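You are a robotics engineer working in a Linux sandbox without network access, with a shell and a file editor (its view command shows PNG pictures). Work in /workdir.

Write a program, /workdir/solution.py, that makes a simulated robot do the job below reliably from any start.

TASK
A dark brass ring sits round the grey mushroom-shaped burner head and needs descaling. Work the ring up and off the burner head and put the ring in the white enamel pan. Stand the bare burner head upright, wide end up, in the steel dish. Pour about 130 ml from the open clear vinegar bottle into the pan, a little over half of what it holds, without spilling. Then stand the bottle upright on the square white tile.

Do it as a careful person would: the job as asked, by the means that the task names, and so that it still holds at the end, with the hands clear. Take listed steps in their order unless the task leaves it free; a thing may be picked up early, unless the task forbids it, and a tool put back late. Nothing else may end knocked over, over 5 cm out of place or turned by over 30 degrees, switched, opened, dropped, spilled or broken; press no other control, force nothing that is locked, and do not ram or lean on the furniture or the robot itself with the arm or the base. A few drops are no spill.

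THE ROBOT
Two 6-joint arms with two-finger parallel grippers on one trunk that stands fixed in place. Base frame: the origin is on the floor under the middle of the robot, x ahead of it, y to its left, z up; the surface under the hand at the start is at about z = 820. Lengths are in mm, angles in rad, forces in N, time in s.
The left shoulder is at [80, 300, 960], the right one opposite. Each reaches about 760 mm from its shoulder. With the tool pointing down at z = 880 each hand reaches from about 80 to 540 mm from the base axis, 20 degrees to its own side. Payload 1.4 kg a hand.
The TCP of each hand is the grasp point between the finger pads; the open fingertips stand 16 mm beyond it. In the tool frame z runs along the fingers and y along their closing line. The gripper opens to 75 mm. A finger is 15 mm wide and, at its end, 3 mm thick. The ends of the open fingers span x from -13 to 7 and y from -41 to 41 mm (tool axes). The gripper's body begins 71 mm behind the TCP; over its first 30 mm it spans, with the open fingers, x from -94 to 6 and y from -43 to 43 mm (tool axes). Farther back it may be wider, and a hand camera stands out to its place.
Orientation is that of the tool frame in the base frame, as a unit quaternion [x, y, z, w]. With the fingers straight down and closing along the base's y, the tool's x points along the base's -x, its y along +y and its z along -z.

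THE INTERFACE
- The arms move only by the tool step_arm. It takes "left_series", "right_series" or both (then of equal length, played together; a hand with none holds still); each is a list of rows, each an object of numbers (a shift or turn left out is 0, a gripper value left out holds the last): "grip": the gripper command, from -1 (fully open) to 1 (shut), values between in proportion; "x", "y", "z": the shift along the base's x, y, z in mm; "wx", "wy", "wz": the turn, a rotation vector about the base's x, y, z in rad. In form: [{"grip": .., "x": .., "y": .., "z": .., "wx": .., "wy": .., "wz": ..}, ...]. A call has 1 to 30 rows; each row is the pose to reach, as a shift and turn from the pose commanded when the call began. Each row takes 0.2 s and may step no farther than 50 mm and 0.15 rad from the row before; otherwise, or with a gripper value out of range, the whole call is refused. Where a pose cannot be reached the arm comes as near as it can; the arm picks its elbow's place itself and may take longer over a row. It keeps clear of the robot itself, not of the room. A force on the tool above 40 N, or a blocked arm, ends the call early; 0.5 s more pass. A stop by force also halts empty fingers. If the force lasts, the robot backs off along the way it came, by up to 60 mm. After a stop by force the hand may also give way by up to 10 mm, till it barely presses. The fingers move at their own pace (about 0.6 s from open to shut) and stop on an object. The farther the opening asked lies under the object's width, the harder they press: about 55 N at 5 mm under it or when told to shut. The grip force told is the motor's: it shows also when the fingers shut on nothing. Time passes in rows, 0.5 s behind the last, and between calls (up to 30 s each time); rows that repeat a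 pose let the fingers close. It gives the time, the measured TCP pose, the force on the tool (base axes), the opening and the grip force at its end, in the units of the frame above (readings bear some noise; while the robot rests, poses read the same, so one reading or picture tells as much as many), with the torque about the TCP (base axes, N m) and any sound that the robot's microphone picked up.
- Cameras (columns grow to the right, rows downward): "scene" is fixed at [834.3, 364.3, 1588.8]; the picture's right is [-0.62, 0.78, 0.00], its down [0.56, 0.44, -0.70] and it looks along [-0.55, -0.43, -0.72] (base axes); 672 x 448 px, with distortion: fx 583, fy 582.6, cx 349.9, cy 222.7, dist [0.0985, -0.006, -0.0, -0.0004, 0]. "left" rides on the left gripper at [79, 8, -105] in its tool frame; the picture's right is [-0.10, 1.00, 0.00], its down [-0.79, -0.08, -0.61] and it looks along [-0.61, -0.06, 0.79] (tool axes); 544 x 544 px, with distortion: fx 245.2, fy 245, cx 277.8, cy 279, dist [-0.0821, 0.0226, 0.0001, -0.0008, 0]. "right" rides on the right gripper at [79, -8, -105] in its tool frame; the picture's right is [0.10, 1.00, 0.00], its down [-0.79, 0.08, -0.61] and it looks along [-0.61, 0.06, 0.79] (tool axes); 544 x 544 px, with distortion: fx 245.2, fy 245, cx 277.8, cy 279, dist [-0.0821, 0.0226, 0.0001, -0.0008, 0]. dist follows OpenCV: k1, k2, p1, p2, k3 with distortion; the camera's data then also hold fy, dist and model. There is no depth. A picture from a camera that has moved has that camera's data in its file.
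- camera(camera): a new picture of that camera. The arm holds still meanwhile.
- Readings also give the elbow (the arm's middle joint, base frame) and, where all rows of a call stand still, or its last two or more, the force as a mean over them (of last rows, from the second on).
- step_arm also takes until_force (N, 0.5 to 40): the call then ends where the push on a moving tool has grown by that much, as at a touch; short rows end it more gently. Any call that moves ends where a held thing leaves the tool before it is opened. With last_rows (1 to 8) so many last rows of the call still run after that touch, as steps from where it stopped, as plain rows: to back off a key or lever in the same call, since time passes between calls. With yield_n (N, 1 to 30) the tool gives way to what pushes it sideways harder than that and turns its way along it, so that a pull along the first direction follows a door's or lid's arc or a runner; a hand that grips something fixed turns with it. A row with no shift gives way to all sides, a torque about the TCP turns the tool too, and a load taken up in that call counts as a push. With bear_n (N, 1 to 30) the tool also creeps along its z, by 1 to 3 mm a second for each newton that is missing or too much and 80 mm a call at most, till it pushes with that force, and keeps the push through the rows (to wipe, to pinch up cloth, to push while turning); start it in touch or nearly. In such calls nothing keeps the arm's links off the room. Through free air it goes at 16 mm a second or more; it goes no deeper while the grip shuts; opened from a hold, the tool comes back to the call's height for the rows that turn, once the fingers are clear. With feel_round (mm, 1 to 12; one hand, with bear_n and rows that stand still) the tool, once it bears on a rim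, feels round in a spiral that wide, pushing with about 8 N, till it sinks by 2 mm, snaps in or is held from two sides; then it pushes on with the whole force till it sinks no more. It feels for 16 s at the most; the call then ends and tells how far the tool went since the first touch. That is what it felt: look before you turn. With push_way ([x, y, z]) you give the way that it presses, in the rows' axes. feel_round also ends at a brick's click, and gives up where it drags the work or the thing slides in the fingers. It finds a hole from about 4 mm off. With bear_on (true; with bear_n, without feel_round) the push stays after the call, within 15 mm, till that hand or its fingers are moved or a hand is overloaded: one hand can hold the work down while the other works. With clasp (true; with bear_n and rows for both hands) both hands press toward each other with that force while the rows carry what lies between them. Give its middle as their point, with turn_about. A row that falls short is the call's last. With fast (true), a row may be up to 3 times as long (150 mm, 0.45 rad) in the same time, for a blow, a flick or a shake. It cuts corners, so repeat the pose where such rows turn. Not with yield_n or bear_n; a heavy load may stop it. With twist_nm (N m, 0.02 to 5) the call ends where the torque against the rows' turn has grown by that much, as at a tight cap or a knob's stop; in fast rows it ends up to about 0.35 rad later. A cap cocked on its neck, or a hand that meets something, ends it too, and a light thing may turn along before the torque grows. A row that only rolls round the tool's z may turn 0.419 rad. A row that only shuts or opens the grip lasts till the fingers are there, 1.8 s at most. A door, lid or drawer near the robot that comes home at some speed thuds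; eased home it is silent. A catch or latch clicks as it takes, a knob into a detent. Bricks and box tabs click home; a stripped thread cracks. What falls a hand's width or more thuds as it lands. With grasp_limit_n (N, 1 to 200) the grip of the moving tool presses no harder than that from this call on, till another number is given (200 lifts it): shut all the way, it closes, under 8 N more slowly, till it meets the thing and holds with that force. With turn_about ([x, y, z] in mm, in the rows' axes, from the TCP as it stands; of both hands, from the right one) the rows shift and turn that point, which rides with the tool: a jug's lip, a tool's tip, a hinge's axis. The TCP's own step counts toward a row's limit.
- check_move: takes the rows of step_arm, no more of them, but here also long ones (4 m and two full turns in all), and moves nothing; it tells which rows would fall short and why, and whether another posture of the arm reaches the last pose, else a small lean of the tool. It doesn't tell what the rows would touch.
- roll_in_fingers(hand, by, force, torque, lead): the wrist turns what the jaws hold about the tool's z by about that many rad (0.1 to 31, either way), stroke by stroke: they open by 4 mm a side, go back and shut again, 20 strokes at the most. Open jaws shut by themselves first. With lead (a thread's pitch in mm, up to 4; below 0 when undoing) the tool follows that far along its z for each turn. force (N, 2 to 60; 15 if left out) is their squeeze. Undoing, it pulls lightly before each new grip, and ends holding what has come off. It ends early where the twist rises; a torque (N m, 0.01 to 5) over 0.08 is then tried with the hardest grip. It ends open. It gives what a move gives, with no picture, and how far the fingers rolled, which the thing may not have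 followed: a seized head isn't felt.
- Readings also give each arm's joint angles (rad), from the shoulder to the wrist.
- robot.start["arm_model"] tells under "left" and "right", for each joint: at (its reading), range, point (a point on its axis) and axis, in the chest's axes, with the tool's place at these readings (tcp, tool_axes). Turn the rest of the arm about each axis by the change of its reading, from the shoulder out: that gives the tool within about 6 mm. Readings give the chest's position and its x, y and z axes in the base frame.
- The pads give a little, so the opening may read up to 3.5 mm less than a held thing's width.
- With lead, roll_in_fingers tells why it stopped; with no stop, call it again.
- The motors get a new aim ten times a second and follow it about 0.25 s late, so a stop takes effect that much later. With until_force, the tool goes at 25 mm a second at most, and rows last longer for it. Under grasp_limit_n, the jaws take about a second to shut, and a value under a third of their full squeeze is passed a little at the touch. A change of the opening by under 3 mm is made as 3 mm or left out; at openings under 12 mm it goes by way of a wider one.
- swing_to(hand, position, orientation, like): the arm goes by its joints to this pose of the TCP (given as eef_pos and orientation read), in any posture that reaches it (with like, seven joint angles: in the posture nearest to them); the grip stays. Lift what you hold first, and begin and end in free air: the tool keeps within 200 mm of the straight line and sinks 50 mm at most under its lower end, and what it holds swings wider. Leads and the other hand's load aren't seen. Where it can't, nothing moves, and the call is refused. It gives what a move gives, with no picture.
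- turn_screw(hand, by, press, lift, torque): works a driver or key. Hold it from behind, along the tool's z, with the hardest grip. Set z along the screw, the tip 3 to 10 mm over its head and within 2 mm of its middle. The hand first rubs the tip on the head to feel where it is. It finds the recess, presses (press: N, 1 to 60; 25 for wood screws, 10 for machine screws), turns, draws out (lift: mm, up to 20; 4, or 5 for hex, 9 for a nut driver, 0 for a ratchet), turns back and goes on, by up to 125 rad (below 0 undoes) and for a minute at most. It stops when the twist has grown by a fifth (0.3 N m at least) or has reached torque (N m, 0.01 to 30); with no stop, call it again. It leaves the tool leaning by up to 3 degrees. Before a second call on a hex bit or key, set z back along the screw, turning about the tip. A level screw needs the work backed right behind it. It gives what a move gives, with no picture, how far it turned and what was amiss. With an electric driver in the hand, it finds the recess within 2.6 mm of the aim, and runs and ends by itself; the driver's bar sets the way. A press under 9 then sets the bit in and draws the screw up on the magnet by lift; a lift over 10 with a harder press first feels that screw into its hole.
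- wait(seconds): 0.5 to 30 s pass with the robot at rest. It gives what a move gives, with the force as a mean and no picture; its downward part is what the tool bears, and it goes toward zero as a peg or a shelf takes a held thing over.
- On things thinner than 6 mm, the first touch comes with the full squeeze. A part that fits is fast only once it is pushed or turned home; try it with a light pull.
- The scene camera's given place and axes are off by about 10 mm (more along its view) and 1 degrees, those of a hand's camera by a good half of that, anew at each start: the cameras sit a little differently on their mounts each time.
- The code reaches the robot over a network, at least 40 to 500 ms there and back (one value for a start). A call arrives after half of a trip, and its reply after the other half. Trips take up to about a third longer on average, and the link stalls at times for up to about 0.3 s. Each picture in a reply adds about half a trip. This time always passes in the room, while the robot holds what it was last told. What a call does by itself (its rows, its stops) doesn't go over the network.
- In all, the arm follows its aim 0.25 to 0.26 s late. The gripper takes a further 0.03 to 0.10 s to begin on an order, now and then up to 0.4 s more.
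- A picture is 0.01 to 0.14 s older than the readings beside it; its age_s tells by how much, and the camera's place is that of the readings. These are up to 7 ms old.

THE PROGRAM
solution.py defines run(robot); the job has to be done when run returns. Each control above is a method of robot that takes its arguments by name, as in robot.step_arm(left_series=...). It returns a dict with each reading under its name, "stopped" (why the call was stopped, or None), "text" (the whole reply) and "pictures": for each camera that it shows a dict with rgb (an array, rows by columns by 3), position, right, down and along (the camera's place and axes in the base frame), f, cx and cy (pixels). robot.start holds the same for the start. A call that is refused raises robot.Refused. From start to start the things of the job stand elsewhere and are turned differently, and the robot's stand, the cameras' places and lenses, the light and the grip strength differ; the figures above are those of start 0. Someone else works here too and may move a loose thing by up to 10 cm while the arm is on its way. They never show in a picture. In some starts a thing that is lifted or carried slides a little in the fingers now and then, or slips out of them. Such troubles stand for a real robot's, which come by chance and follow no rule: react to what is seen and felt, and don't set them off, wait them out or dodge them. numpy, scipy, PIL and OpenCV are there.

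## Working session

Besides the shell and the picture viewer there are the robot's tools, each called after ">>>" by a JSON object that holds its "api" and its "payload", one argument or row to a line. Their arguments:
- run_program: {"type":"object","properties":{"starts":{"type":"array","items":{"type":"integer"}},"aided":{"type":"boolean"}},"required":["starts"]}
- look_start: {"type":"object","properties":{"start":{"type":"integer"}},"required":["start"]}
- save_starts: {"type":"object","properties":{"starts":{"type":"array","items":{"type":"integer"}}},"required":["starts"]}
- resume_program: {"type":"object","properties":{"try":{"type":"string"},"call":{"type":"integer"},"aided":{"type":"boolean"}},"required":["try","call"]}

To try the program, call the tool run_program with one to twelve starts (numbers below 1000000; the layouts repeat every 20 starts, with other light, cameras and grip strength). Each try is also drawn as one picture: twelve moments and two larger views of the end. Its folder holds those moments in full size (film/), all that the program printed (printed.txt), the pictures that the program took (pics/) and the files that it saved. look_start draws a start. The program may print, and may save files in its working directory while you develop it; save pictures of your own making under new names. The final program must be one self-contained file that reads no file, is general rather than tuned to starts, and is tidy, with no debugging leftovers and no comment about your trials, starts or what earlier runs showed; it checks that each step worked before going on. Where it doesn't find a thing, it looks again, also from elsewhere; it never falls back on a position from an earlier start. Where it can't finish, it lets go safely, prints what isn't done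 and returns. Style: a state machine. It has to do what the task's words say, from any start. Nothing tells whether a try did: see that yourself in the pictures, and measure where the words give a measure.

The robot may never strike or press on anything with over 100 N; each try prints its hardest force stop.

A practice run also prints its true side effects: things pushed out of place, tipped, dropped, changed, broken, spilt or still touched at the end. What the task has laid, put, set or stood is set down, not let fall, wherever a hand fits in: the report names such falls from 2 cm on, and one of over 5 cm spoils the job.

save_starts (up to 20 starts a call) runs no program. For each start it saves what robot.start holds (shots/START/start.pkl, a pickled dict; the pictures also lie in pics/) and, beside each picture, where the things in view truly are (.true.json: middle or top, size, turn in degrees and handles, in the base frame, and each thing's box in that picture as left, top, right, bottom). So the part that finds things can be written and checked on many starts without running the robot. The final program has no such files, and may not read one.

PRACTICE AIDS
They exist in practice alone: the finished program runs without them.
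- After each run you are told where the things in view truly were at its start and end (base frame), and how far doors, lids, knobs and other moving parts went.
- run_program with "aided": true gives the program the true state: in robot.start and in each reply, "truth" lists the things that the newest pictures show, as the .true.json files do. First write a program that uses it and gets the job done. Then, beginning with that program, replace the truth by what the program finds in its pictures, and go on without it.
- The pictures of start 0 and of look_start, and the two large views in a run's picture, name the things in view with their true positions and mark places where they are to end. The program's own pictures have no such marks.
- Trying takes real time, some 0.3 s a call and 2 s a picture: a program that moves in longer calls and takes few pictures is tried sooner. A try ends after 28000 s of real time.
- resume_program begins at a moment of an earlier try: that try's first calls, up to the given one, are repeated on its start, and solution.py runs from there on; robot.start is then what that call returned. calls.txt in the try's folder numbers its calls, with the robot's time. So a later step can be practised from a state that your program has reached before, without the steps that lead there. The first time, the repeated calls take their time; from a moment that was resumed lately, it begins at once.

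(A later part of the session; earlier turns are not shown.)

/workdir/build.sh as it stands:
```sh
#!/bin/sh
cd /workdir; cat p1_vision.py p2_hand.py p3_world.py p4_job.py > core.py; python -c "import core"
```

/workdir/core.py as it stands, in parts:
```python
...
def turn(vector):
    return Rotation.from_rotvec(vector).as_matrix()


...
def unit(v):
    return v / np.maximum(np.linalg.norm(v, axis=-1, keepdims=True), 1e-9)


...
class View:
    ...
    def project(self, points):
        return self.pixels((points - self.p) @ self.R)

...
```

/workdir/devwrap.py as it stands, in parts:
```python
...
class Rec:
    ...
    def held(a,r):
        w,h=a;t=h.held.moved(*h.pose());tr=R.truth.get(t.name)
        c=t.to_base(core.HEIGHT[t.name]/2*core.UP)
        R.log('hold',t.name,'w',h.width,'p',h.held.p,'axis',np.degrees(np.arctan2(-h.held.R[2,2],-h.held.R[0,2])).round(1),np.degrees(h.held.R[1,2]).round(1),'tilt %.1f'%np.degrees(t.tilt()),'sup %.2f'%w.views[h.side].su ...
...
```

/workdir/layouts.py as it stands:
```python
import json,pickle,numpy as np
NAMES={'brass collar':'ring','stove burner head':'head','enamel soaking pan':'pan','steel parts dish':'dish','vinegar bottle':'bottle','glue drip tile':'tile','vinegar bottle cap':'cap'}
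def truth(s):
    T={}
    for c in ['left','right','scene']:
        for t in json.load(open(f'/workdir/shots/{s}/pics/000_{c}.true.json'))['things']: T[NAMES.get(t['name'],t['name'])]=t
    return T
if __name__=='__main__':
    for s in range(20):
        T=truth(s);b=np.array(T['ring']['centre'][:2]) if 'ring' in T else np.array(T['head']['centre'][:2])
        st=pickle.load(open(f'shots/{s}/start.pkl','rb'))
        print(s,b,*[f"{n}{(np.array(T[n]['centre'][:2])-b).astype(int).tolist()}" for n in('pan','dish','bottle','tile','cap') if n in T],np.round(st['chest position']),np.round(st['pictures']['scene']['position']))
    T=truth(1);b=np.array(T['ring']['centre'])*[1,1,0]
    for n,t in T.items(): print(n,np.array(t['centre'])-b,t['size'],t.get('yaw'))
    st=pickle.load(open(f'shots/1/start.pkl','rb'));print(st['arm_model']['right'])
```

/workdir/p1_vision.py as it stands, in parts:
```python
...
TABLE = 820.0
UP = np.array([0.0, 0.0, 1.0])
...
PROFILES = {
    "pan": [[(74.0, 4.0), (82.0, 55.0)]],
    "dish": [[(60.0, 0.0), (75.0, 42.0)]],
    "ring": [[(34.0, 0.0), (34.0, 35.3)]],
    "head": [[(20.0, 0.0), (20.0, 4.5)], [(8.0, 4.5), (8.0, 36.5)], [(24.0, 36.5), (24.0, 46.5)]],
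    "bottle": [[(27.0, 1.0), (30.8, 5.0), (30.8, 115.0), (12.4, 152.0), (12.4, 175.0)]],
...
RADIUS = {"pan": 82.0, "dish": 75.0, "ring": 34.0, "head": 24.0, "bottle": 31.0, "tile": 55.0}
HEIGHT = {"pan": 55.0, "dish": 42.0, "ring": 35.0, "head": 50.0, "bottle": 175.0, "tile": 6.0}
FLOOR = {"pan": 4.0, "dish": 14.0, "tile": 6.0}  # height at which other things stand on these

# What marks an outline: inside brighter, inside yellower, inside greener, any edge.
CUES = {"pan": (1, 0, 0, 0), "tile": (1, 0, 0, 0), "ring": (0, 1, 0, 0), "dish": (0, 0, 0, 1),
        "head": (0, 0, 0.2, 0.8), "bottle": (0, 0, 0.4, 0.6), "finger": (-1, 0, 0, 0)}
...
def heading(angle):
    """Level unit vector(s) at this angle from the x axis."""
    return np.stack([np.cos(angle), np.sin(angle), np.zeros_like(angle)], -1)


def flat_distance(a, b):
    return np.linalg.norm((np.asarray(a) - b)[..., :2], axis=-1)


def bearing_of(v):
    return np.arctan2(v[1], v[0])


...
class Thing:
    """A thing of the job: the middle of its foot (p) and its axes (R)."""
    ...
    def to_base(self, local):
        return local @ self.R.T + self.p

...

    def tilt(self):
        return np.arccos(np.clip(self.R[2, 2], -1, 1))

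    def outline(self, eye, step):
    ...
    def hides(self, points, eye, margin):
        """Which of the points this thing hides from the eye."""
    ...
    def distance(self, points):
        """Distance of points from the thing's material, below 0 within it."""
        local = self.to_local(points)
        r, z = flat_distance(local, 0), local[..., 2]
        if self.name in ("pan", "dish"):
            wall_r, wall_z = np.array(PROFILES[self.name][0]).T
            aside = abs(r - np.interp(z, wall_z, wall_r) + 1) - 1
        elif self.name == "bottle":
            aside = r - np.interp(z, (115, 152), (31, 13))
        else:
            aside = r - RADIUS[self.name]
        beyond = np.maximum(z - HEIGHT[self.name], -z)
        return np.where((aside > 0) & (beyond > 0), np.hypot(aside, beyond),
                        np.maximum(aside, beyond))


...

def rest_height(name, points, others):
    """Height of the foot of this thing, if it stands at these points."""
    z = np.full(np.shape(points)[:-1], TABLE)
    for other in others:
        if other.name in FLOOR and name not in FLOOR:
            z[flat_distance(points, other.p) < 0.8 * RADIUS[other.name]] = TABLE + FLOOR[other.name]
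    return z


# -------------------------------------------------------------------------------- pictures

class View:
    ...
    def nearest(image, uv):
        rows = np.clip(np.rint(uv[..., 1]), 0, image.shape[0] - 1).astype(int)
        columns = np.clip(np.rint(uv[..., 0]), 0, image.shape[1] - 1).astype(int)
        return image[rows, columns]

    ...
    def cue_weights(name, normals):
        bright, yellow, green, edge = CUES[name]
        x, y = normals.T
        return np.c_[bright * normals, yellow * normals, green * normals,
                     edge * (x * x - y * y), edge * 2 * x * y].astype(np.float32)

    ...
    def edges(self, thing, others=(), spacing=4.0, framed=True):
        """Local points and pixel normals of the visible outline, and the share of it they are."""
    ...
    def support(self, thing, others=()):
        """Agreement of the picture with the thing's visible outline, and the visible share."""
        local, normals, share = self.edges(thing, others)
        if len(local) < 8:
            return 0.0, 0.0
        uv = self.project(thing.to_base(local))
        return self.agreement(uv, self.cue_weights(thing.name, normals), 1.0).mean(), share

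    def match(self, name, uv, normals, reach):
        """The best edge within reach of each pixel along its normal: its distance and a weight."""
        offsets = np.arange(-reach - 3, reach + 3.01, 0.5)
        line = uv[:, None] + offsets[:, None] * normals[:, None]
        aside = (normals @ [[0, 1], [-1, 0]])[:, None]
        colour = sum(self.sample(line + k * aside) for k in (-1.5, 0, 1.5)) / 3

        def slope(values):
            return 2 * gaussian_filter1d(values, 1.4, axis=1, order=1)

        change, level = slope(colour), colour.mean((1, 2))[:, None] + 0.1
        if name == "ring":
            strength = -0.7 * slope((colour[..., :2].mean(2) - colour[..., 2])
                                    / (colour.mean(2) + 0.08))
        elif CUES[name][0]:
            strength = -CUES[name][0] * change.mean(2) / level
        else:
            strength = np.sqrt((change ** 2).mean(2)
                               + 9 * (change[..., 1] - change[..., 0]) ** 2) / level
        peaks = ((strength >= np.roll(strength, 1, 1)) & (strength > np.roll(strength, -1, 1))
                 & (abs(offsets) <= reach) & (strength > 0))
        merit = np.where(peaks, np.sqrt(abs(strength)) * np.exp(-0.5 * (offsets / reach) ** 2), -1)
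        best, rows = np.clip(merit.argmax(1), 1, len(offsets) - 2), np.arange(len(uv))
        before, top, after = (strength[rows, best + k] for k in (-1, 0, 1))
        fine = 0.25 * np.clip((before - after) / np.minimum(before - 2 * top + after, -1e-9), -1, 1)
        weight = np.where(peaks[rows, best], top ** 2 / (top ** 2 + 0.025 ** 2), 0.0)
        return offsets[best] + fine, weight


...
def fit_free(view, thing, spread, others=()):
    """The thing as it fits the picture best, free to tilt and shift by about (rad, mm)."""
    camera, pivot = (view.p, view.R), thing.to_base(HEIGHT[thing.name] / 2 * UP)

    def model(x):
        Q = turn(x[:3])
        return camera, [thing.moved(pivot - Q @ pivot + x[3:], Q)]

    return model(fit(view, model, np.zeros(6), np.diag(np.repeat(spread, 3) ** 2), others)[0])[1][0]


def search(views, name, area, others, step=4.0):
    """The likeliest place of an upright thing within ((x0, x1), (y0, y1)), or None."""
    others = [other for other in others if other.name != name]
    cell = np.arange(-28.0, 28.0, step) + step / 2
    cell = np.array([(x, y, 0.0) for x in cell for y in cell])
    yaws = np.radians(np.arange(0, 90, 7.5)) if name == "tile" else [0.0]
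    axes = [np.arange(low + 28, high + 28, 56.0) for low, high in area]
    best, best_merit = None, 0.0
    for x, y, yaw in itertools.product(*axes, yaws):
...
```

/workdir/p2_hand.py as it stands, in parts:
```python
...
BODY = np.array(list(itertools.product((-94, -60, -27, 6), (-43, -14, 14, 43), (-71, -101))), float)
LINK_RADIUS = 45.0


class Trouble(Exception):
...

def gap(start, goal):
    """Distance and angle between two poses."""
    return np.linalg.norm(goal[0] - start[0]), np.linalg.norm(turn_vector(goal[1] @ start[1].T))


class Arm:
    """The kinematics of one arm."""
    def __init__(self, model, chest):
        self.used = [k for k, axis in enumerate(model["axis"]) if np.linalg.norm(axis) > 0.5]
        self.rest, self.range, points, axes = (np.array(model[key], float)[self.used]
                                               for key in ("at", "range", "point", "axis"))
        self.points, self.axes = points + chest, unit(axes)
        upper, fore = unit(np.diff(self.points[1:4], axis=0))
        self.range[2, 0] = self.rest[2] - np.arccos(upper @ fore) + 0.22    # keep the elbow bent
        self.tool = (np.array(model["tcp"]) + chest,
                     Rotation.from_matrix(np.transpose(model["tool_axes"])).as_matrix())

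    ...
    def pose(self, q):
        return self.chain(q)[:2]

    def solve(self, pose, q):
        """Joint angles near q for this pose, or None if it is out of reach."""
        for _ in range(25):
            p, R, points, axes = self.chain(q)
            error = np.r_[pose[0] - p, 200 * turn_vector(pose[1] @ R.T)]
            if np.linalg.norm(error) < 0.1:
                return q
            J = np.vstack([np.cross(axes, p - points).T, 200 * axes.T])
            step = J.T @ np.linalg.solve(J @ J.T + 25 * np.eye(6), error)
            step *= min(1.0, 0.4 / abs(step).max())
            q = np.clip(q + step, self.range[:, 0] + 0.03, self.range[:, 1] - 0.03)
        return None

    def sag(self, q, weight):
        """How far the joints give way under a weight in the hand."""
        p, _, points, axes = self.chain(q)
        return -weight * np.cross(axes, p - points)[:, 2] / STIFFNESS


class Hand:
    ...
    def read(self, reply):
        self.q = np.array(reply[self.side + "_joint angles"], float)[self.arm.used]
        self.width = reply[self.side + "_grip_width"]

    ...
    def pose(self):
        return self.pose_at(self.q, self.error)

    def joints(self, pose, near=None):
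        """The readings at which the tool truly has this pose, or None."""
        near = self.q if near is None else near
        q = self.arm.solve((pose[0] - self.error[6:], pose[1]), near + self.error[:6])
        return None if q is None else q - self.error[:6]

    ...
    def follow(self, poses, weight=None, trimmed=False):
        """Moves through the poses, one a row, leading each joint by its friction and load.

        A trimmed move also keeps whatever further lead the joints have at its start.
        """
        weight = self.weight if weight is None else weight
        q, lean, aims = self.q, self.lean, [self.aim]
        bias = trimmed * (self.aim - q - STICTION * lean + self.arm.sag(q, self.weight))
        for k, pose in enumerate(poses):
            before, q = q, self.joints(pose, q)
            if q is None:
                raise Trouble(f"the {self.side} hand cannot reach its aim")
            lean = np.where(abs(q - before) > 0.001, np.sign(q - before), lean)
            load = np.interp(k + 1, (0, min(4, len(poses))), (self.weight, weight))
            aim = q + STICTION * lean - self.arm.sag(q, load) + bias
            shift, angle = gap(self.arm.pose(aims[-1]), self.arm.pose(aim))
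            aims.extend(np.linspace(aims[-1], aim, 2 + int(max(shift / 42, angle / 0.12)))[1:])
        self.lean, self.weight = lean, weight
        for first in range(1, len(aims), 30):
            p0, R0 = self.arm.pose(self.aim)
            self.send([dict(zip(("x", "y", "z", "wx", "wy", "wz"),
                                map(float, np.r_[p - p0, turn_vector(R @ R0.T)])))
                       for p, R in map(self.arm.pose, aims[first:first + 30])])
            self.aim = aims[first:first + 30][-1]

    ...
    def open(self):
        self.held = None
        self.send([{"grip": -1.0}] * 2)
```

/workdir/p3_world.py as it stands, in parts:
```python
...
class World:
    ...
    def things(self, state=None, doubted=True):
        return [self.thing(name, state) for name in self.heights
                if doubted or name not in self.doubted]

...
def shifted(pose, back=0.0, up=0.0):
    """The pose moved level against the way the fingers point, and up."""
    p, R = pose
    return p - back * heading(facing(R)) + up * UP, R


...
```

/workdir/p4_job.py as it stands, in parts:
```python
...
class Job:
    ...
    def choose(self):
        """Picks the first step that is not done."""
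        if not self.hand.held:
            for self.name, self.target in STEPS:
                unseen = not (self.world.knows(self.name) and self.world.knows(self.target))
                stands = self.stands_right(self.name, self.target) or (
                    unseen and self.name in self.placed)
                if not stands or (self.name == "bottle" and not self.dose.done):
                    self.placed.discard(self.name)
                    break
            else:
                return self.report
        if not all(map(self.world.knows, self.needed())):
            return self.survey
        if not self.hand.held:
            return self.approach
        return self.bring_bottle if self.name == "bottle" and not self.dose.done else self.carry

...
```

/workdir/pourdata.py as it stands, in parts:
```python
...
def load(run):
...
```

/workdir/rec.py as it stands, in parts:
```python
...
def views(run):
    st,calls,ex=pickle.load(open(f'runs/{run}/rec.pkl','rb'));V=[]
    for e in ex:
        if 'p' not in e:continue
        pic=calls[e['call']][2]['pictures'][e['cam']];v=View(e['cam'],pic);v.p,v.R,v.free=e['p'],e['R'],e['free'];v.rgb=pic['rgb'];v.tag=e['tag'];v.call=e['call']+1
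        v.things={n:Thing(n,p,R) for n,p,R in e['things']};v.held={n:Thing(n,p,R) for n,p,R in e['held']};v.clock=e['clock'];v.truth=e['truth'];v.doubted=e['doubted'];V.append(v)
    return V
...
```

View /workdir/runs/009_start25/film.png

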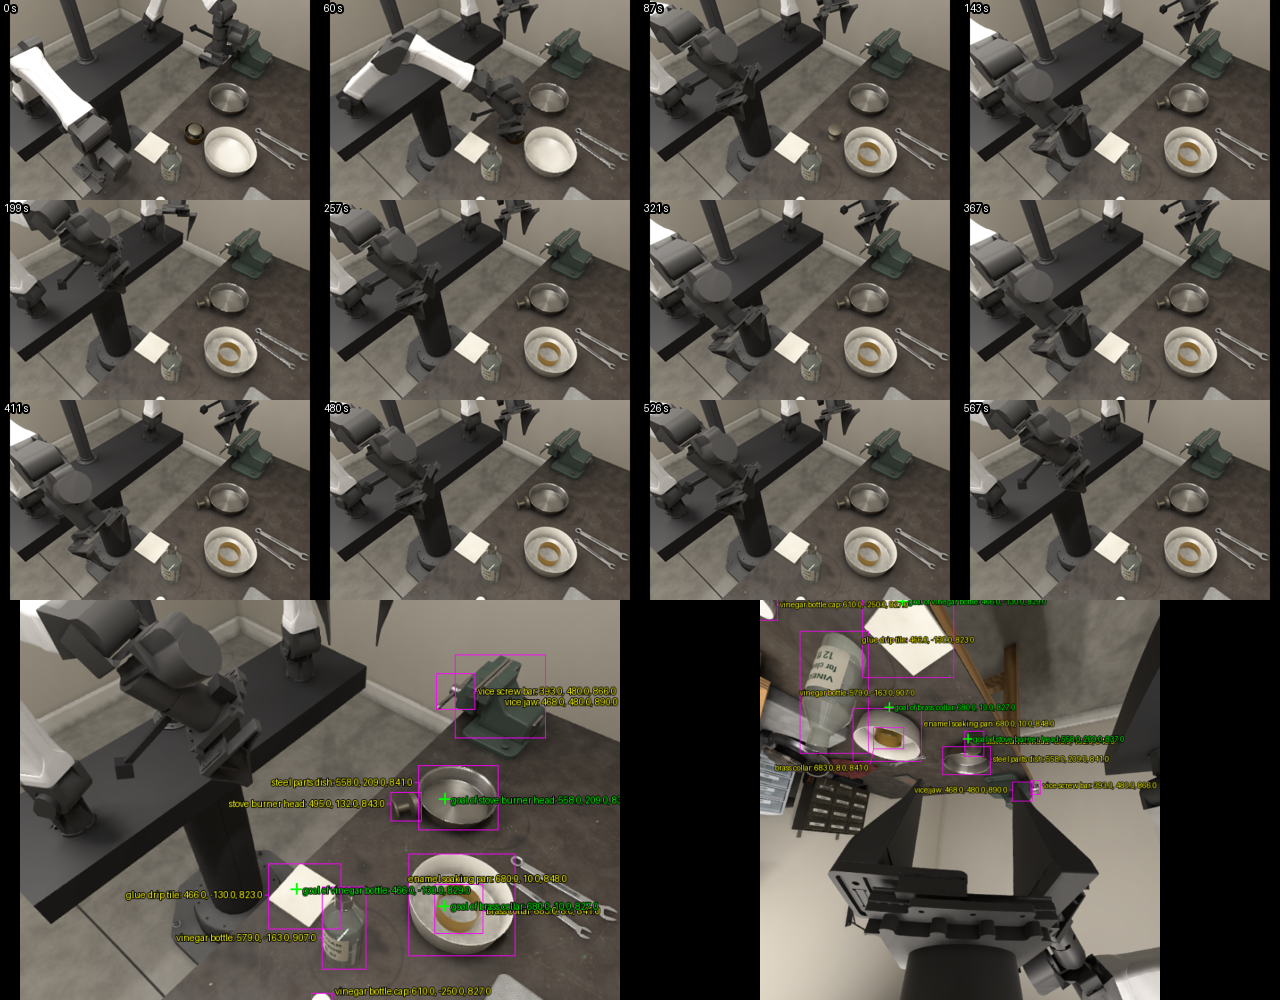

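```bash
cd /workdir
python3 layouts.py | head -20; cat mont.py; ls runs/009_start23/pics | tr '\n' ' ' | cut -c1-1500
```

```text
0 [500.   0.] pan[130, 10] dish[-36, 202] bottle[-48, -110] tile[-57, -213] cap[60, -250] [ -0.   0. 960.] [ 834.  364. 1589.]
1 [500.   0.] pan[130, 10] dish[64, 201] bottle[71, -153] tile[-47, -113] cap[60, -250] [  0.   0. 960.] [ 848. -360. 1570.]
2 [500.   0.] pan[130, 10] dish[5, 202] bottle[82, -169] tile[-27, -273] cap[60, -250] [  0.   0. 960.] [1032. -435. 1413.]
3 [550.   0.] pan[130, 10] dish[-56, 136] bottle[30, -161] tile[-82, -185] cap[60, -250] [ -0.  -0. 960.] [ 913. -454. 1480.]
4 [550.   0.] pan[130, 10] dish[66, 201] bottle[91, -172] tile[-52, -222] cap[60, -250] [ -0.   0. 960.] [1013.  -66. 1604.]
5 [550.   0.] pan[130, 10] dish[8, 209] bottle[29, -163] tile[-84, -130] cap[60, -250] [ -0.   0. 960.] [ 276. -406. 1644.]
6 [500.  50.] pan[130, 10] dish[30, 170] bottle[80, -161] tile[-79, -223] cap[60, -250] [  0.   0. 960.] [1124.  -31. 1380.]
7 [450. -50.] pan[130, 10] dish[-61, 135] bottle[87, -163] tile[-39, -239] cap[60, -250] [  0.   0. 960.] [ 128.  455. 1615.]
8 [550. -50.] pan[130, 10] dish[42, 187] bottle[70, -153] tile[-44, -194] cap[60, -250] [  0.  -0. 960.] [ 260.  508. 1610.]
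9 [ 550. -100.] pan[130, 10] dish[-58, 124] bottle[105, -136] tile[-64, -191] cap[60, -250] [  0.  -0. 960.] [ 901. -586. 1474.]
10 [500.   0.] pan[130, 10] dish[-11, 186] bottle[101, -164] tile[-78, -264] cap[60, -250] [  0.   0. 960.] [ 522.  493. 1636.]
11 [450.   0.] pan[130, 10] dish[1, 207] bottle[123, -129] tile[-75, -160] cap[60, -250] [  0.   0. 960.] [1035.  623. 1683.]
12 [450.   0.] pan[130, 10] dish[30, 199] bottle[73, -168] tile[-83, -210] cap[60, -250] [  0.  -0. 960.] [ 792.  259. 1637.]
13 [550. -50.] pan[130, 10] dish[-5, 205] bottle[71, -126] tile[-60, -227] cap[60, -250] [ -0.   0. 960.] [ 668.  619. 1524.]
14 [500. -50.] pan[130, 10] dish[-48, 187] bottle[101, -182] tile[-59, -148] cap[60, -250] [  0.   0. 960.] [1034. -214. 1480.]
15 [ 500. -100.] pan[130, 10] dish[-60, 197] bottle[112, -130] tile[-39, -223] cap[60, -250] [ -0.   0. 960.] [1046.   16. 1538.]
16 [500.   0.] pan[130, 10] dish[-58, 188] bottle[69, -167] tile[-82, -162] cap[60, -250] [  0.  -0. 960.] [ 933.  167. 1577.]
17 [500. -50.] pan[130, 10] dish[31, 201] bottle[99, -118] tile[-57, -133] cap[60, -250] [ -0.  -0. 960.] [ 829.  404. 1553.]
18 [ 550. -100.] pan[130, 10] dish[-59, 164] bottle[78, -186] tile[-87, -203] cap[60, -250] [ -0.  -0. 960.] [1073.  369. 1453.]
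19 [450. -50.] pan[130, 10] dish[-1, 210] bottle[54, -151] tile[-66, -214] cap[60, -250] [ -0.  -0. 960.] [ 837.  141. 1671.]
import sys,cv2,numpy as np,os
# mont.py out cols scale gamma files...
out,cols,sc,g=sys.argv[1],int(sys.argv[2]),float(sys.argv[3]),float(sys.argv[4])
ims=[]
for f in sys.argv[5:]:
    crop=None
    if ':' in f: f,c=f.split(':');crop=list(map(int,c.split(',')))
    im=cv2.imread(f)
    if crop: im=im[crop[1]:crop[3],crop[0]:crop[2]]
    im=cv2.resize(im,None,fx=sc,fy=sc,interpolation=cv2.INTER_CUBIC if sc>1 else cv2.INTER_AREA)
    im=(255*(im/255.)**g).astype(np.uint8)
    cv2.putText(im,os.path.basename(f)[:-4],(3,14),0,.45,(0,255,255),1);ims.append(im)
H=max(i.shape[0] for i in ims);W=max(i.shape[1] for i in ims)
rows=-(-len(ims)//cols);M=np.zeros((H*rows,W*cols,3),np.uint8)
for k,i in enumerate(ims): M[k//cols*H:k//cols*H+i.shape[0],k%cols*W:k%cols*W+i.shape[1]]=i
cv2.imwrite(out,M)
000_left.json 000_left.png 000_right.json 000_right.png 000_scene.json 000_scene.png 004_scene.json 004_scene.png 005_scene.json 005_scene.png 006_left.json 006_left.png 007_right.json 007_right.png 010_scene.json 010_scene.png 011_left.json 011_left.png 012_right.json 012_right.png 014_scene.json 014_scene.png 015_left.json 015_left.png 016_right.json 016_right.png 023_scene.json 023_scene.png 024_left.json 024_left.png 025_right.json 025_right.png 027_scene.json 027_scene.png 028_left.json 028_left.png 029_right.json 029_right.png 040_scene.json 040_scene.png 041_left.json 041_left.png 042_right.json 042_right.png 044_scene.json 044_scene.png 045_left.json 045_left.png 046_right.json 046_right.png 048_scene.json 048_scene.png 049_left.json 049_left.png 050_right.json 050_right.png 052_scene.json 052_scene.png 053_left.json 053_left.png 054_right.json 054_right.png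 065_scene.json 065_scene.png 066_left.json 066_left.png 067_right.json 067_right.png 074_scene.json 074_scene.png 075_left.json 075_left.png 076_right.json 076_right.png 080_scene.json 080_scene.png 081_left.json 081_left.png 082_right.json 082_right.png 086_scene.json 086_scene.png 087_left.json 087_left.png 088_right.json 088_right.png 092_scene.json 092_scene.png 093_left.json 093_left.png 094_right.json 094_right.png 100_scene.json 100_scene.png 101_left.json 101_left.png 102_right.json 102_right.png 105_scene.json 105_scene.png 106_left.json 106_left.png 107_right.json 107_right.png 111_scene.json 111_scene.pTraceback (most recent call last):
  File "/workdir/layouts.py", line 14, in <module>
    for n,t in T.items(): print(n,np.array(t['centre'])-b,t['size'],t.get('yaw'))
                                                          ~^^^^^^^^
KeyError: 'size'
```

```bash
cd /workdir; python3 - <<'E'
from rec import *
ims=[]
for run in ('009_start25','009_start23'):
    V=[v for v in views(run) if v.call>60][:12]
    for v in V:
        t=v.truth['head'];u=v.project(np.array(t['centre']));print(run,v.call,v.camera,t['centre'],t.get('tilt'),t.get('yaw'),u)
        x,y=np.clip(u.astype(int),50,np.array(v.rgb.shape[1::-1])-50);im=v.rgb[y-50:y+50,x-50:x+50,::-1]
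        if v.camera!='scene':im=im[::-1,::-1]
        ims.append(cv2.resize(im,None,fx=2.4,fy=2.4,interpolation=cv2.INTER_CUBIC))
    print(t)
cv2.imwrite('v/a.png',np.vstack([np.hstack(ims[i:i+6]) for i in range(0,24,6)]))
E
```

```text
009_start25 64 scene [495.0, 132.0, 843.0] 84 -40.0 [433.2 227.1]
009_start25 65 right [495.0, 132.0, 843.0] 84 -40.0 [406.6 221.9]
009_start25 66 left [495.0, 132.0, 843.0] 84 -40.0 [267.2 168.8]
009_start25 69 scene [495.0, 132.0, 843.0] 84 -40.0 [433.1 227.1]
009_start25 70 right [495.0, 132.0, 843.0] 84 -40.0 [398.4 156.3]
009_start25 71 left [495.0, 132.0, 843.0] 84 -40.0 [328.8  63.9]
009_start25 74 scene [495.0, 132.0, 843.0] 84 -40.0 [433.4 227.3]
009_start25 75 right [495.0, 132.0, 843.0] 84 -40.0 [699.1 107.3]
009_start25 76 left [495.0, 132.0, 843.0] 84 -40.0 [100.5  80.1]
009_start25 79 scene [495.0, 132.0, 843.0] 84 -40.0 [433.6 227.5]
009_start25 80 right [495.0, 132.0, 843.0] 84 -40.0 [295. 198.]
009_start25 81 left [495.0, 132.0, 843.0] 84 -40.0 [380.4  93.4]
{'name': 'stove burner head', 'centre': [495.0, 132.0, 843.0], 'size': [48.0, 48.0, 50.0], 'yaw': -40.0, 'tilt': 84, 'foot_top_z': [806.0, 879.0]}
009_start23 65 scene [470.0, 142.0, 857.0] 84 -142.0 [422.4 209. ]
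009_start23 66 left [470.0, 142.0, 857.0] 84 -142.0 [262.2 160.3]
009_start23 67 right [470.0, 142.0, 857.0] 84 -142.0 [411.9 230. ]
009_start23 70 scene [470.0, 142.0, 857.0] 84 -142.0 [422.  208.8]
009_start23 71 left [470.0, 142.0, 857.0] 84 -142.0 [326.3  42.6]
009_start23 72 right [470.0, 142.0, 857.0] 84 -142.0 [409.5 165.6]
009_start23 75 scene [470.0, 142.0, 857.0] 84 -142.0 [422.  209.1]
009_start23 76 left [470.0, 142.0, 857.0] 84 -142.0 [72.3 52.4]
009_start23 77 right [470.0, 142.0, 857.0] 84 -142.0 [756.1 106. ]
009_start23 80 scene [470.0, 142.0, 857.0] 84 -142.0 [422.  209.4]
009_start23 81 left [470.0, 142.0, 857.0] 84 -142.0 [372.3  84.1]
009_start23 82 right [470.0, 142.0, 857.0] 84 -142.0 [301.7 208.4]
{'name': 'stove burner head', 'centre': [470.0, 142.0, 857.0], 'size': [48.0, 48.0, 50.0], 'yaw': -142.0, 'tilt': 84, 'foot_top_z': [821.0, 892.0]}
```

View /workdir/v/a.png

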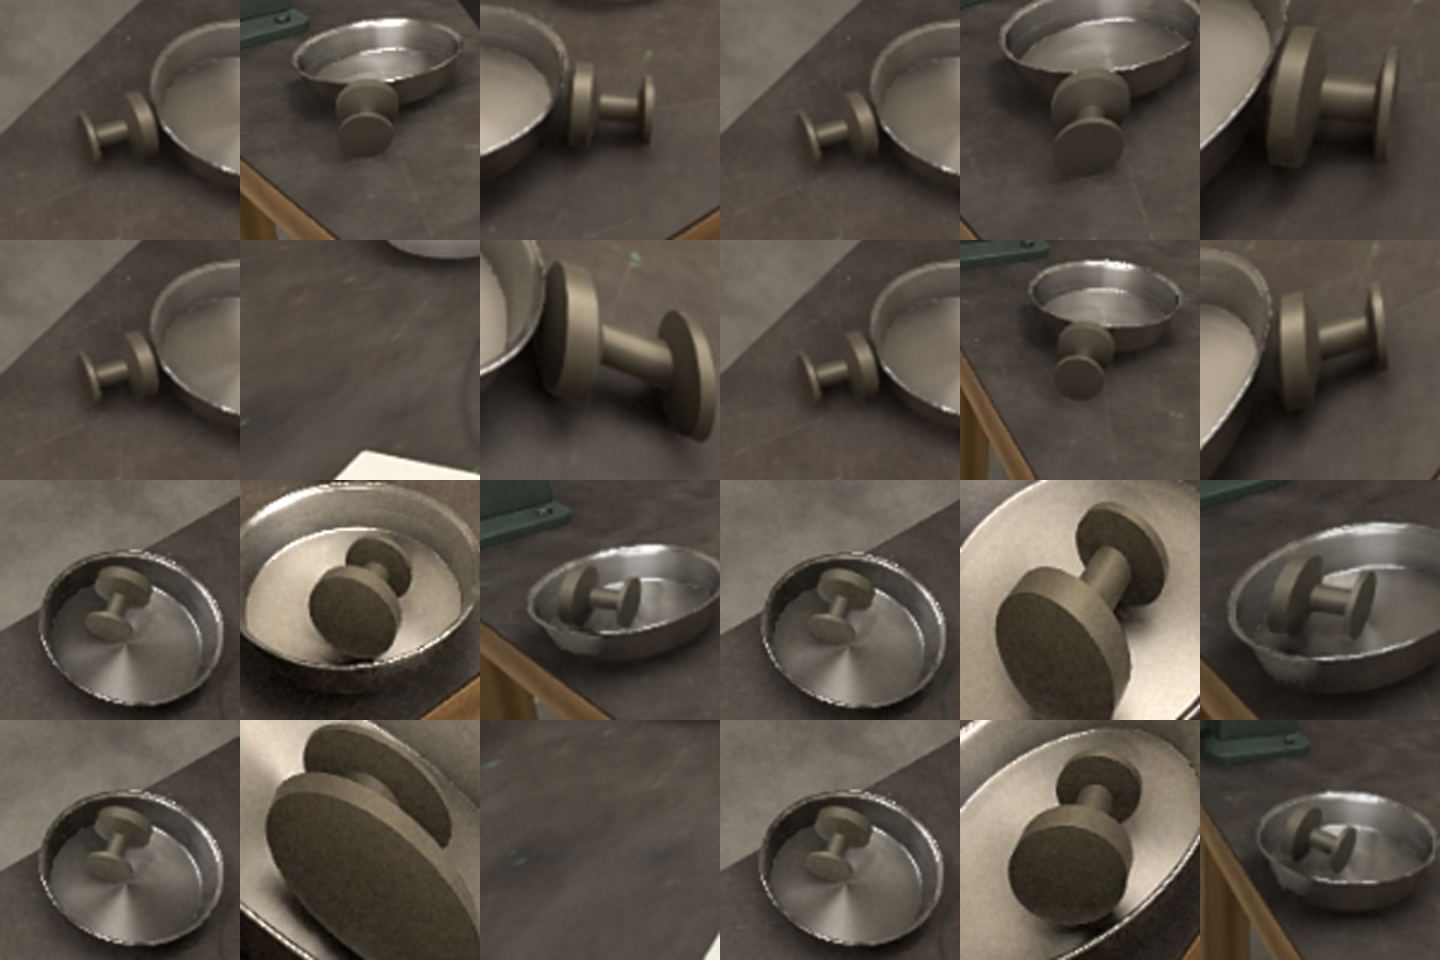

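```bash
cd /workdir; mkdir -p old; cp p1_vision.py p2_hand.py p3_world.py p4_job.py core.py devwrap.py old/; cp core.py old_core.py
python3 - <<'E'
import re
s=open('p2_hand.py').read()
a=s.index('    def solve(self, pose, q):');b=s.index('    def sag(')
s=s[:a]+'''    def solve(self, pose):
        """The joint angles for this pose, or None if it is out of reach."""
        base, shoulder, elbow, wrist, fifth, sixth = self.points
        upright, across, _, _, yaw, roll = self.axes
        centre = sixth + (fifth - sixth) @ roll * roll
        Q = pose[1] @ self.tool[1].T
        wanted = pose[0] + Q @ (centre - self.tool[0]) - base
        swing = angle_about(upright, centre - base, wanted)
        wanted, Q = turn(-swing * upright) @ wanted + base, turn(-swing * upright) @ Q
        pitch = angle_about(across, roll, Q @ roll)
        Q = turn(-pitch * across) @ Q
        swivel = angle_about(yaw, roll, Q @ roll)
        twist = angle_about(roll, across, turn(-swivel * yaw) @ Q @ across)
        upper, fore = elbow - shoulder, wrist - elbow
        span = wanted - turn(pitch * across) @ (centre - wrist) - shoulder
        cosine = (span @ span - upper @ upper - fore @ fore) / np.sqrt(4 * (upper @ upper) * (fore @ fore))
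        if abs(cosine) > np.cos(LEAST_BEND):
            return None
        bend = np.arccos(cosine) - angle_about(across, upper, fore)
        lift = angle_about(across, upper + turn(bend * across) @ fore, span)
        q = self.rest + (swing, lift, bend, pitch - lift - bend, swivel, twist)
        q = (q - self.range[:, 0]) % (2 * np.pi) + self.range[:, 0]
        return q if np.all((q > self.range[:, 0] + 0.03) & (q < self.range[:, 1] - 0.03)) else None

'''+s[b:]
s=s.replace('''        upper, fore = unit(np.diff(self.points[1:4], axis=0))
        self.range[2, 0] = self.rest[2] - np.arccos(upper @ fore) + 0.22    # keep the elbow bent
''','')
s=s.replace('''LINK_RADIUS = 45.0
''','''LINK_RADIUS = 45.0
LEAST_BEND = 0.25       # of the elbow
''')
s=s.replace('''def gap(start, goal):''','''def angle_about(axis, a, b):
    """The turn about an axis that takes a toward b."""
    return np.arctan2(np.linalg.det([axis, a, b]), a @ b - (a @ axis) * (b @ axis))


def gap(start, goal):''')
s=s.replace('''    def joints(self, pose, near=None):
        """The readings at which the tool truly has this pose, or None."""
        near = self.q if near is None else near
        q = self.arm.solve((pose[0] - self.error[6:], pose[1]), near + self.error[:6])
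''','''    def joints(self, pose):
        """The readings at which the tool truly has this pose, or None."""
        q = self.arm.solve((pose[0] - self.error[6:], pose[1]))
''')
s=s.replace("before, q = q, self.joints(pose, q)","before, q = q, self.joints(pose)")
open('p2_hand.py','w').write(s)
E
./build.sh; python3 - <<'E'
import pickle,time,numpy as np,core,old_core
rng=np.random.default_rng(0)
for n in (0,1,7,13):
  st=pickle.load(open(f'shots/{n}/start.pkl','rb'))
  for side in('left','right'):
    A=core.Arm(st['arm_model'][side],np.array(st['chest position']));B=old_core.Arm(st['arm_model'][side],np.array(st['chest position']))
    e=[];bad=0;t=time.time()
    for k in range(500):
        q=rng.uniform(B.range[:,0]+.04,B.range[:,1]-.04);q[0]=rng.uniform(-1,1);q[1]=rng.uniform(0,2);q[2]=rng.uniform(B.range[2,0]+.04,2.2)
        P=A.pose(q)
        if np.hypot(*(P[0]-A.points[0])[:2])<250 or P[0][0]<200:continue
        r=A.solve(P)
        if r is None:bad+=1;continue
        e.append([*core.gap(P,A.pose(r)),abs(r-q).max()])
    print(n,side,len(e),bad,np.median(e,0).round(4),np.max(e,0).round(4),time.time()-t)
E
```

```text
0 left 419 0 [0.0048 0.     0.    ] [0.0151 0.0001 0.0011] 0.11929678916931152
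0 right 417 0 [0.0418 0.     0.0002] [0.0854 0.     0.0022] 0.11985921859741211
1 left 415 0 [0.0245 0.     0.0001] [0.0487 0.     0.0029] 0.11884021759033203
1 right 401 0 [0.0254 0.     0.0001] [0.0599 0.     0.0014] 0.10739302635192871
7 left 429 0 [0.035  0.     0.0002] [0.0698 0.     0.0017] 0.12179994583129883
7 right 416 0 [0.0129 0.     0.0001] [0.0287 0.     0.0007] 0.118865966796875
13 left 410 0 [0.0591 0.     0.0003] [0.1174 0.     0.0031] 0.11263370513916016
13 right 411 0 [0.0527 0.     0.0002] [0.107  0.     0.0035] 0.11107993125915527
```

```bash
cd /workdir; python3 - <<'E'
s=open('p1_vision.py').read()
s=s.replace('''FLOOR = {"pan": 4.0, "dish": 14.0, "tile": 6.0}  # height at which other things stand on these
''','''FLOOR = {"pan": 4.0, "dish": 14.0, "tile": 6.0}  # height at which other things stand on these
ON_SIDE = {"ring": 90.0, "head": 84.0}          # degrees of tilt at which these lie
FALLEN = {"ring": (22.0, 45.0, 68.0, 90.0), "head": (35.0, 60.0, 84.0, 110.0, 180.0)}
''')
s=s.replace('''    def tilt(self):
        return np.arccos(np.clip(self.R[2, 2], -1, 1))
''','''    def shifted(self, shift):
        return Thing(self.name, self.p + shift, self.R)

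    def middle(self):
        return self.to_base(HEIGHT[self.name] / 2 * UP)

    def tilt(self):
        """Angle of the thing's axis from the upright, in degrees."""
        return np.degrees(np.arccos(np.clip(self.R[2, 2], -1, 1)))

    def stands(self):
        return self.tilt() < 8
''')
s=s.replace('''            aside = abs(r - np.interp(z, wall_z, wall_r) + 1) - 1
''','''            aside = abs(r - np.interp(z, wall_z, wall_r) + 1) - 1
            aside = np.where(r < wall_r[0], np.minimum(aside, z - FLOOR[self.name]), aside)
''')
a=s.index('def rest_height');b=s.index('# -------------------------------------------------------------------------------- pictures')
s=s[:a]+'''def floor_under(name, points, others):
    """The points, raised or lowered to the surface on which this thing would rest there."""
    z = np.full(np.shape(points)[:-1], TABLE)
    for other in others:
        if other.name in FLOOR and name not in FLOOR:
            z[flat_distance(points, other.p) < 0.8 * RADIUS[other.name]] = TABLE + FLOOR[other.name]
    return np.concatenate([points[..., :2], z[..., None]], -1)


def laid(name, spot, tilt=0.0, yaw=0.0):
    """The thing at rest with its middle over a spot, its top leaning toward yaw by tilt degrees."""
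    angle = np.radians(tilt)
    R = turn(yaw * UP) @ turn((0.0, angle, 0.0))
    lowest = min(z * np.cos(angle) - r * np.sin(angle) for r, z in np.vstack(PROFILES[name])) if tilt else 0
    return Thing(name, spot - HEIGHT[name] / 2 * np.sin(angle) * heading(yaw) - lowest * UP, R)


def attitudes(name, fallen):
    """The pairs of tilt and yaw that a search tries."""
    if not fallen:
        return [(0.0, yaw) for yaw in np.radians(np.arange(0, 90 if name == "tile" else 1, 7.5))]
    return [(tilt, yaw) for tilt in FALLEN[name] for yaw in
            np.linspace(0, 2 * np.pi, 1 + int(17.5 * np.sin(np.radians(tilt))), endpoint=False)]


'''+s[b:]
s=s.replace("camera, pivot = (view.p, view.R), thing.to_base(HEIGHT[thing.name] / 2 * UP)","camera, pivot = (view.p, view.R), thing.middle()")
a=s.index('def search(')
s=s[:a]+'''def search(views, name, area, others, fallen=False):
    """The likeliest pose of a thing within ((x0, x1), (y0, y1)), or None."""
    others = [other for other in others if other.name != name]
    cell = np.array([(x, y, 0.0) for x, y in itertools.product(np.arange(-26, 28, 4), repeat=2)])
    best, best_merit = None, 0.0
    for x, y in itertools.product(*(np.arange(low + 28, high + 28, 56.0) for low, high in area)):
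        centre = np.array([x, y, TABLE])
        spots = floor_under(name, centre + cell, others)
        for other in others:
            if {name, other.name} != {"ring", "head"}:
                room = 0.85 * (RADIUS[name] + RADIUS[other.name])
                spots = spots[(flat_distance(spots, other.p) > room) | (abs(spots[:, 2] - other.p[2]) > 1)]
        covers = [[other for other in others if other.hides(centre[None], view.p, 40 + HEIGHT[name])[0]]
                  for view in views]
        for attitude in attitudes(name, fallen) if len(spots) else ():
            thing, shifts = laid(name, centre, *attitude), spots - centre
            total, shown = np.sum([view.scan(thing, shifts, cover)
                                   for view, cover in zip(views, covers)], 0)
            merit = total / (shown + 0.35)
            if merit.max() > best_merit:
                best, best_merit = thing.shifted(shifts[merit.argmax()]), merit.max()
    return best
'''
s=s.replace('''    def match(self, name, uv, normals, reach):''','''    def scan(self, thing, shifts, others):
        """For each shift of a thing: the agreement of its outline, and the share that shows."""
        local, normals, _ = self.edges(thing, (), 6.0, framed=False)
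        if len(local) < 8:
            return np.zeros((2, len(shifts)))
        points = thing.to_base(local) + shifts[:, None]
        uv = self.project(points)
        free = self.nearest(self.free, uv) > 0
        for other in others:
            free[free] = ~other.hides(points[free], self.p, 2.0)
        agreement = self.agreement(uv, self.cue_weights(thing.name, normals), 2.0)
        return (agreement * free).mean(1), free.mean(1)

    def match(self, name, uv, normals, reach):''')
open('p1_vision.py','w').write(s)
E
./build.sh; cat > t_fallen.py <<'E'
from rec import *
import time,sys
for run in ('009_start25','009_start23'):
    V=[v for v in views(run) if v.call>60][:12]
    for k in range(0,12,3):
        vs=V[k:k+3];T=[t for n,t in vs[0].things.items() if n!='head'];c=vs[0].things['head'].p
        for fallen in (False,True):
            t0=time.time();f=search(vs,'head',[(x-168,x+168) for x in c[:2]],T,fallen)
            print(run,k,fallen,f.middle(),vs[0].truth['head']['centre'],'tilt %.0f yaw %.0f'%(f.tilt(),np.degrees(bearing_of(f.R[:,2]))),[np.round(v.support(fit_free(v,f,(.1,3),T) if fallen else f,T),2) *100 for v in vs],'%.1fs'%(time.time()-t0))
E
python3 t_fallen.py
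```

```text
009_start25 0 False [644.6 -57.5 849. ] [495.0, 132.0, 843.0] tilt 0 yaw 0 [array([27., 59.]), array([24., 55.]), array([13., 49.])] 0.4s
009_start25 0 True [616.6  -9.5 856. ] [495.0, 132.0, 843.0] tilt 35 yaw 0 [array([23., 60.]), array([44., 54.]), array([37., 60.])] 17.3s
009_start25 3 False [664.6 -65.5 849. ] [495.0, 132.0, 843.0] tilt 0 yaw 0 [array([30., 54.]), array([24., 52.]), array([17., 54.])] 0.5s
009_start25 3 True [496.6 122.5 842.7] [495.0, 132.0, 843.0] tilt 84 yaw 60 [array([31., 94.]), array([41., 76.]), array([39., 96.])] 18.6s
009_start25 6 False [684.6 -21.5 849. ] [495.0, 132.0, 843.0] tilt 0 yaw 0 [array([49., 56.]), array([ 5., 51.]), array([ 8., 50.])] 0.5s
009_start25 6 True [568.6 142.5 866. ] [495.0, 132.0, 843.0] tilt 35 yaw -65 [array([26., 50.]), array([0., 0.]), array([38., 96.])] 18.5s
009_start25 9 False [632.6 -41.5 849. ] [495.0, 132.0, 843.0] tilt 0 yaw 0 [array([26., 53.]), array([27., 39.]), array([27., 46.])] 0.5s
009_start25 9 True [680.6 -17.5 856. ] [495.0, 132.0, 843.0] tilt 35 yaw 0 [array([44., 60.]), array([23., 35.]), array([22., 32.])] 17.9s
009_start23 0 False [618.4  15.6 849. ] [470.0, 142.0, 857.0] tilt 0 yaw 0 [array([ 2., 55.]), array([16., 44.]), array([28., 45.])] 0.5s
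009_start23 0 True [666.4  -8.4 856. ] [470.0, 142.0, 857.0] tilt 35 yaw 0 [array([51., 51.]), array([13., 35.]), array([30., 32.])] 18.3s
009_start23 3 False [618.4  15.6 849. ] [470.0, 142.0, 857.0] tilt 0 yaw 0 [array([ 1., 53.]), array([19., 47.]), array([22., 48.])] 0.4s
009_start23 3 True [666.4  -8.4 856. ] [470.0, 142.0, 857.0] tilt 35 yaw 0 [array([51., 51.]), array([20., 36.]), array([27., 37.])] 18.9s
009_start23 6 False [494.4  75.6 859. ] [470.0, 142.0, 857.0] tilt 0 yaw 0 [array([34., 67.]), array([ 1., 72.]), array([0., 0.])] 0.4s
009_start23 6 True [410.4  23.6 849.8] [470.0, 142.0, 857.0] tilt 60 yaw 180 [array([28., 93.]), array([0., 0.]), array([0., 0.])] 15.6s
009_start23 9 False [618.4  15.6 849. ] [470.0, 142.0, 857.0] tilt 0 yaw 0 [array([-0., 52.]), array([17., 45.]), array([22., 46.])] 0.4s
009_start23 9 True [666.4  -8.4 856. ] [470.0, 142.0, 857.0] tilt 35 yaw 0 [array([52., 51.]), array([32., 29.]), array([28., 35.])] 17.3s
```

```bash
cd /workdir; cat > ana15.py <<'E'
from rec import *
import glob,os,matplotlib;matplotlib.use('Agg');import matplotlib.pyplot as plt
runs=[os.path.basename(os.path.dirname(f)) for f in sorted(glob.glob('runs/013*/rec.pkl')+glob.glob('runs/009*/rec.pkl'))]
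D=[]
ang=heading(np.arange(16)*np.pi/8)
def feat(v,P,others):
    ok=np.ones(len(P),bool)
    for o in others+list(v.held.values()):ok&=~o.hides(P,v.p,3)
    uv=v.project(P);ok&=v.nearest(v.free,uv)>0
    if ok.sum()<5:return None
    return np.log(cv2.GaussianBlur(v.image,(0,0),1.)[tuple(np.rint(uv[ok][:,::-1]).astype(int).T)]+.03)
for run in runs:
    V=[v for v in views(run) if v.tag=='approach' and 'head' in v.things and 'ring' in v.things and flat_distance(v.things['head'].p,v.things['ring'].p)>80][:3]
    for v in V:
        T=v.things;o=lambda *n:[t for k,t in T.items() if k not in n]
        h=T['head'];d=dict(run=run,cam=v.camera)
        d['white']=feat(v,T['pan'].p+np.vstack([ang*50,ang*60])+4*UP,o('pan'))
        d['head']=feat(v,h.p+np.vstack([ang*8+46*UP,ang*16+46*UP,ang*21+41*UP]),o('head'))
        d['table']=feat(v,h.p+np.vstack([ang*40,ang*60]),o())
        d['dish']=feat(v,T['dish'].p+np.vstack([ang*20,ang*45])+14*UP,o('dish'))
        D.append(d)
pickle.dump(D,open('v/col.pkl','wb'))
f,ax=plt.subplots(2,2,figsize=(13,11))
for d in D:
    if d['white'] is None:continue
    w=np.median(d['white'],0)
    for k,c in(('head','r'),('table','b'),('dish','g'),('white','k')):
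        if d[k] is None:continue
        for j,x in enumerate((d[k],d[k]-w)):
            x=np.median(x,0)
            ax[j,0].plot((x[0]+x[1])/2-x[2],x[1]-x[0],c+'.');ax[j,1].plot((x[0]+x[1])/2-x[2],x.mean(),c+'.')
for a in ax.flat:a.grid()
plt.tight_layout();plt.savefig('v/a.png',dpi=80)
E
python3 ana15.py
```

```text
Traceback (most recent call last):
  File "/workdir/ana15.py", line 2, in <module>
    import glob,os,matplotlib;matplotlib.use('Agg');import matplotlib.pyplot as plt
    ^^^^^^^^^^^^^^^^^^^^^^^^^
ModuleNotFoundError: No module named 'matplotlib'
```

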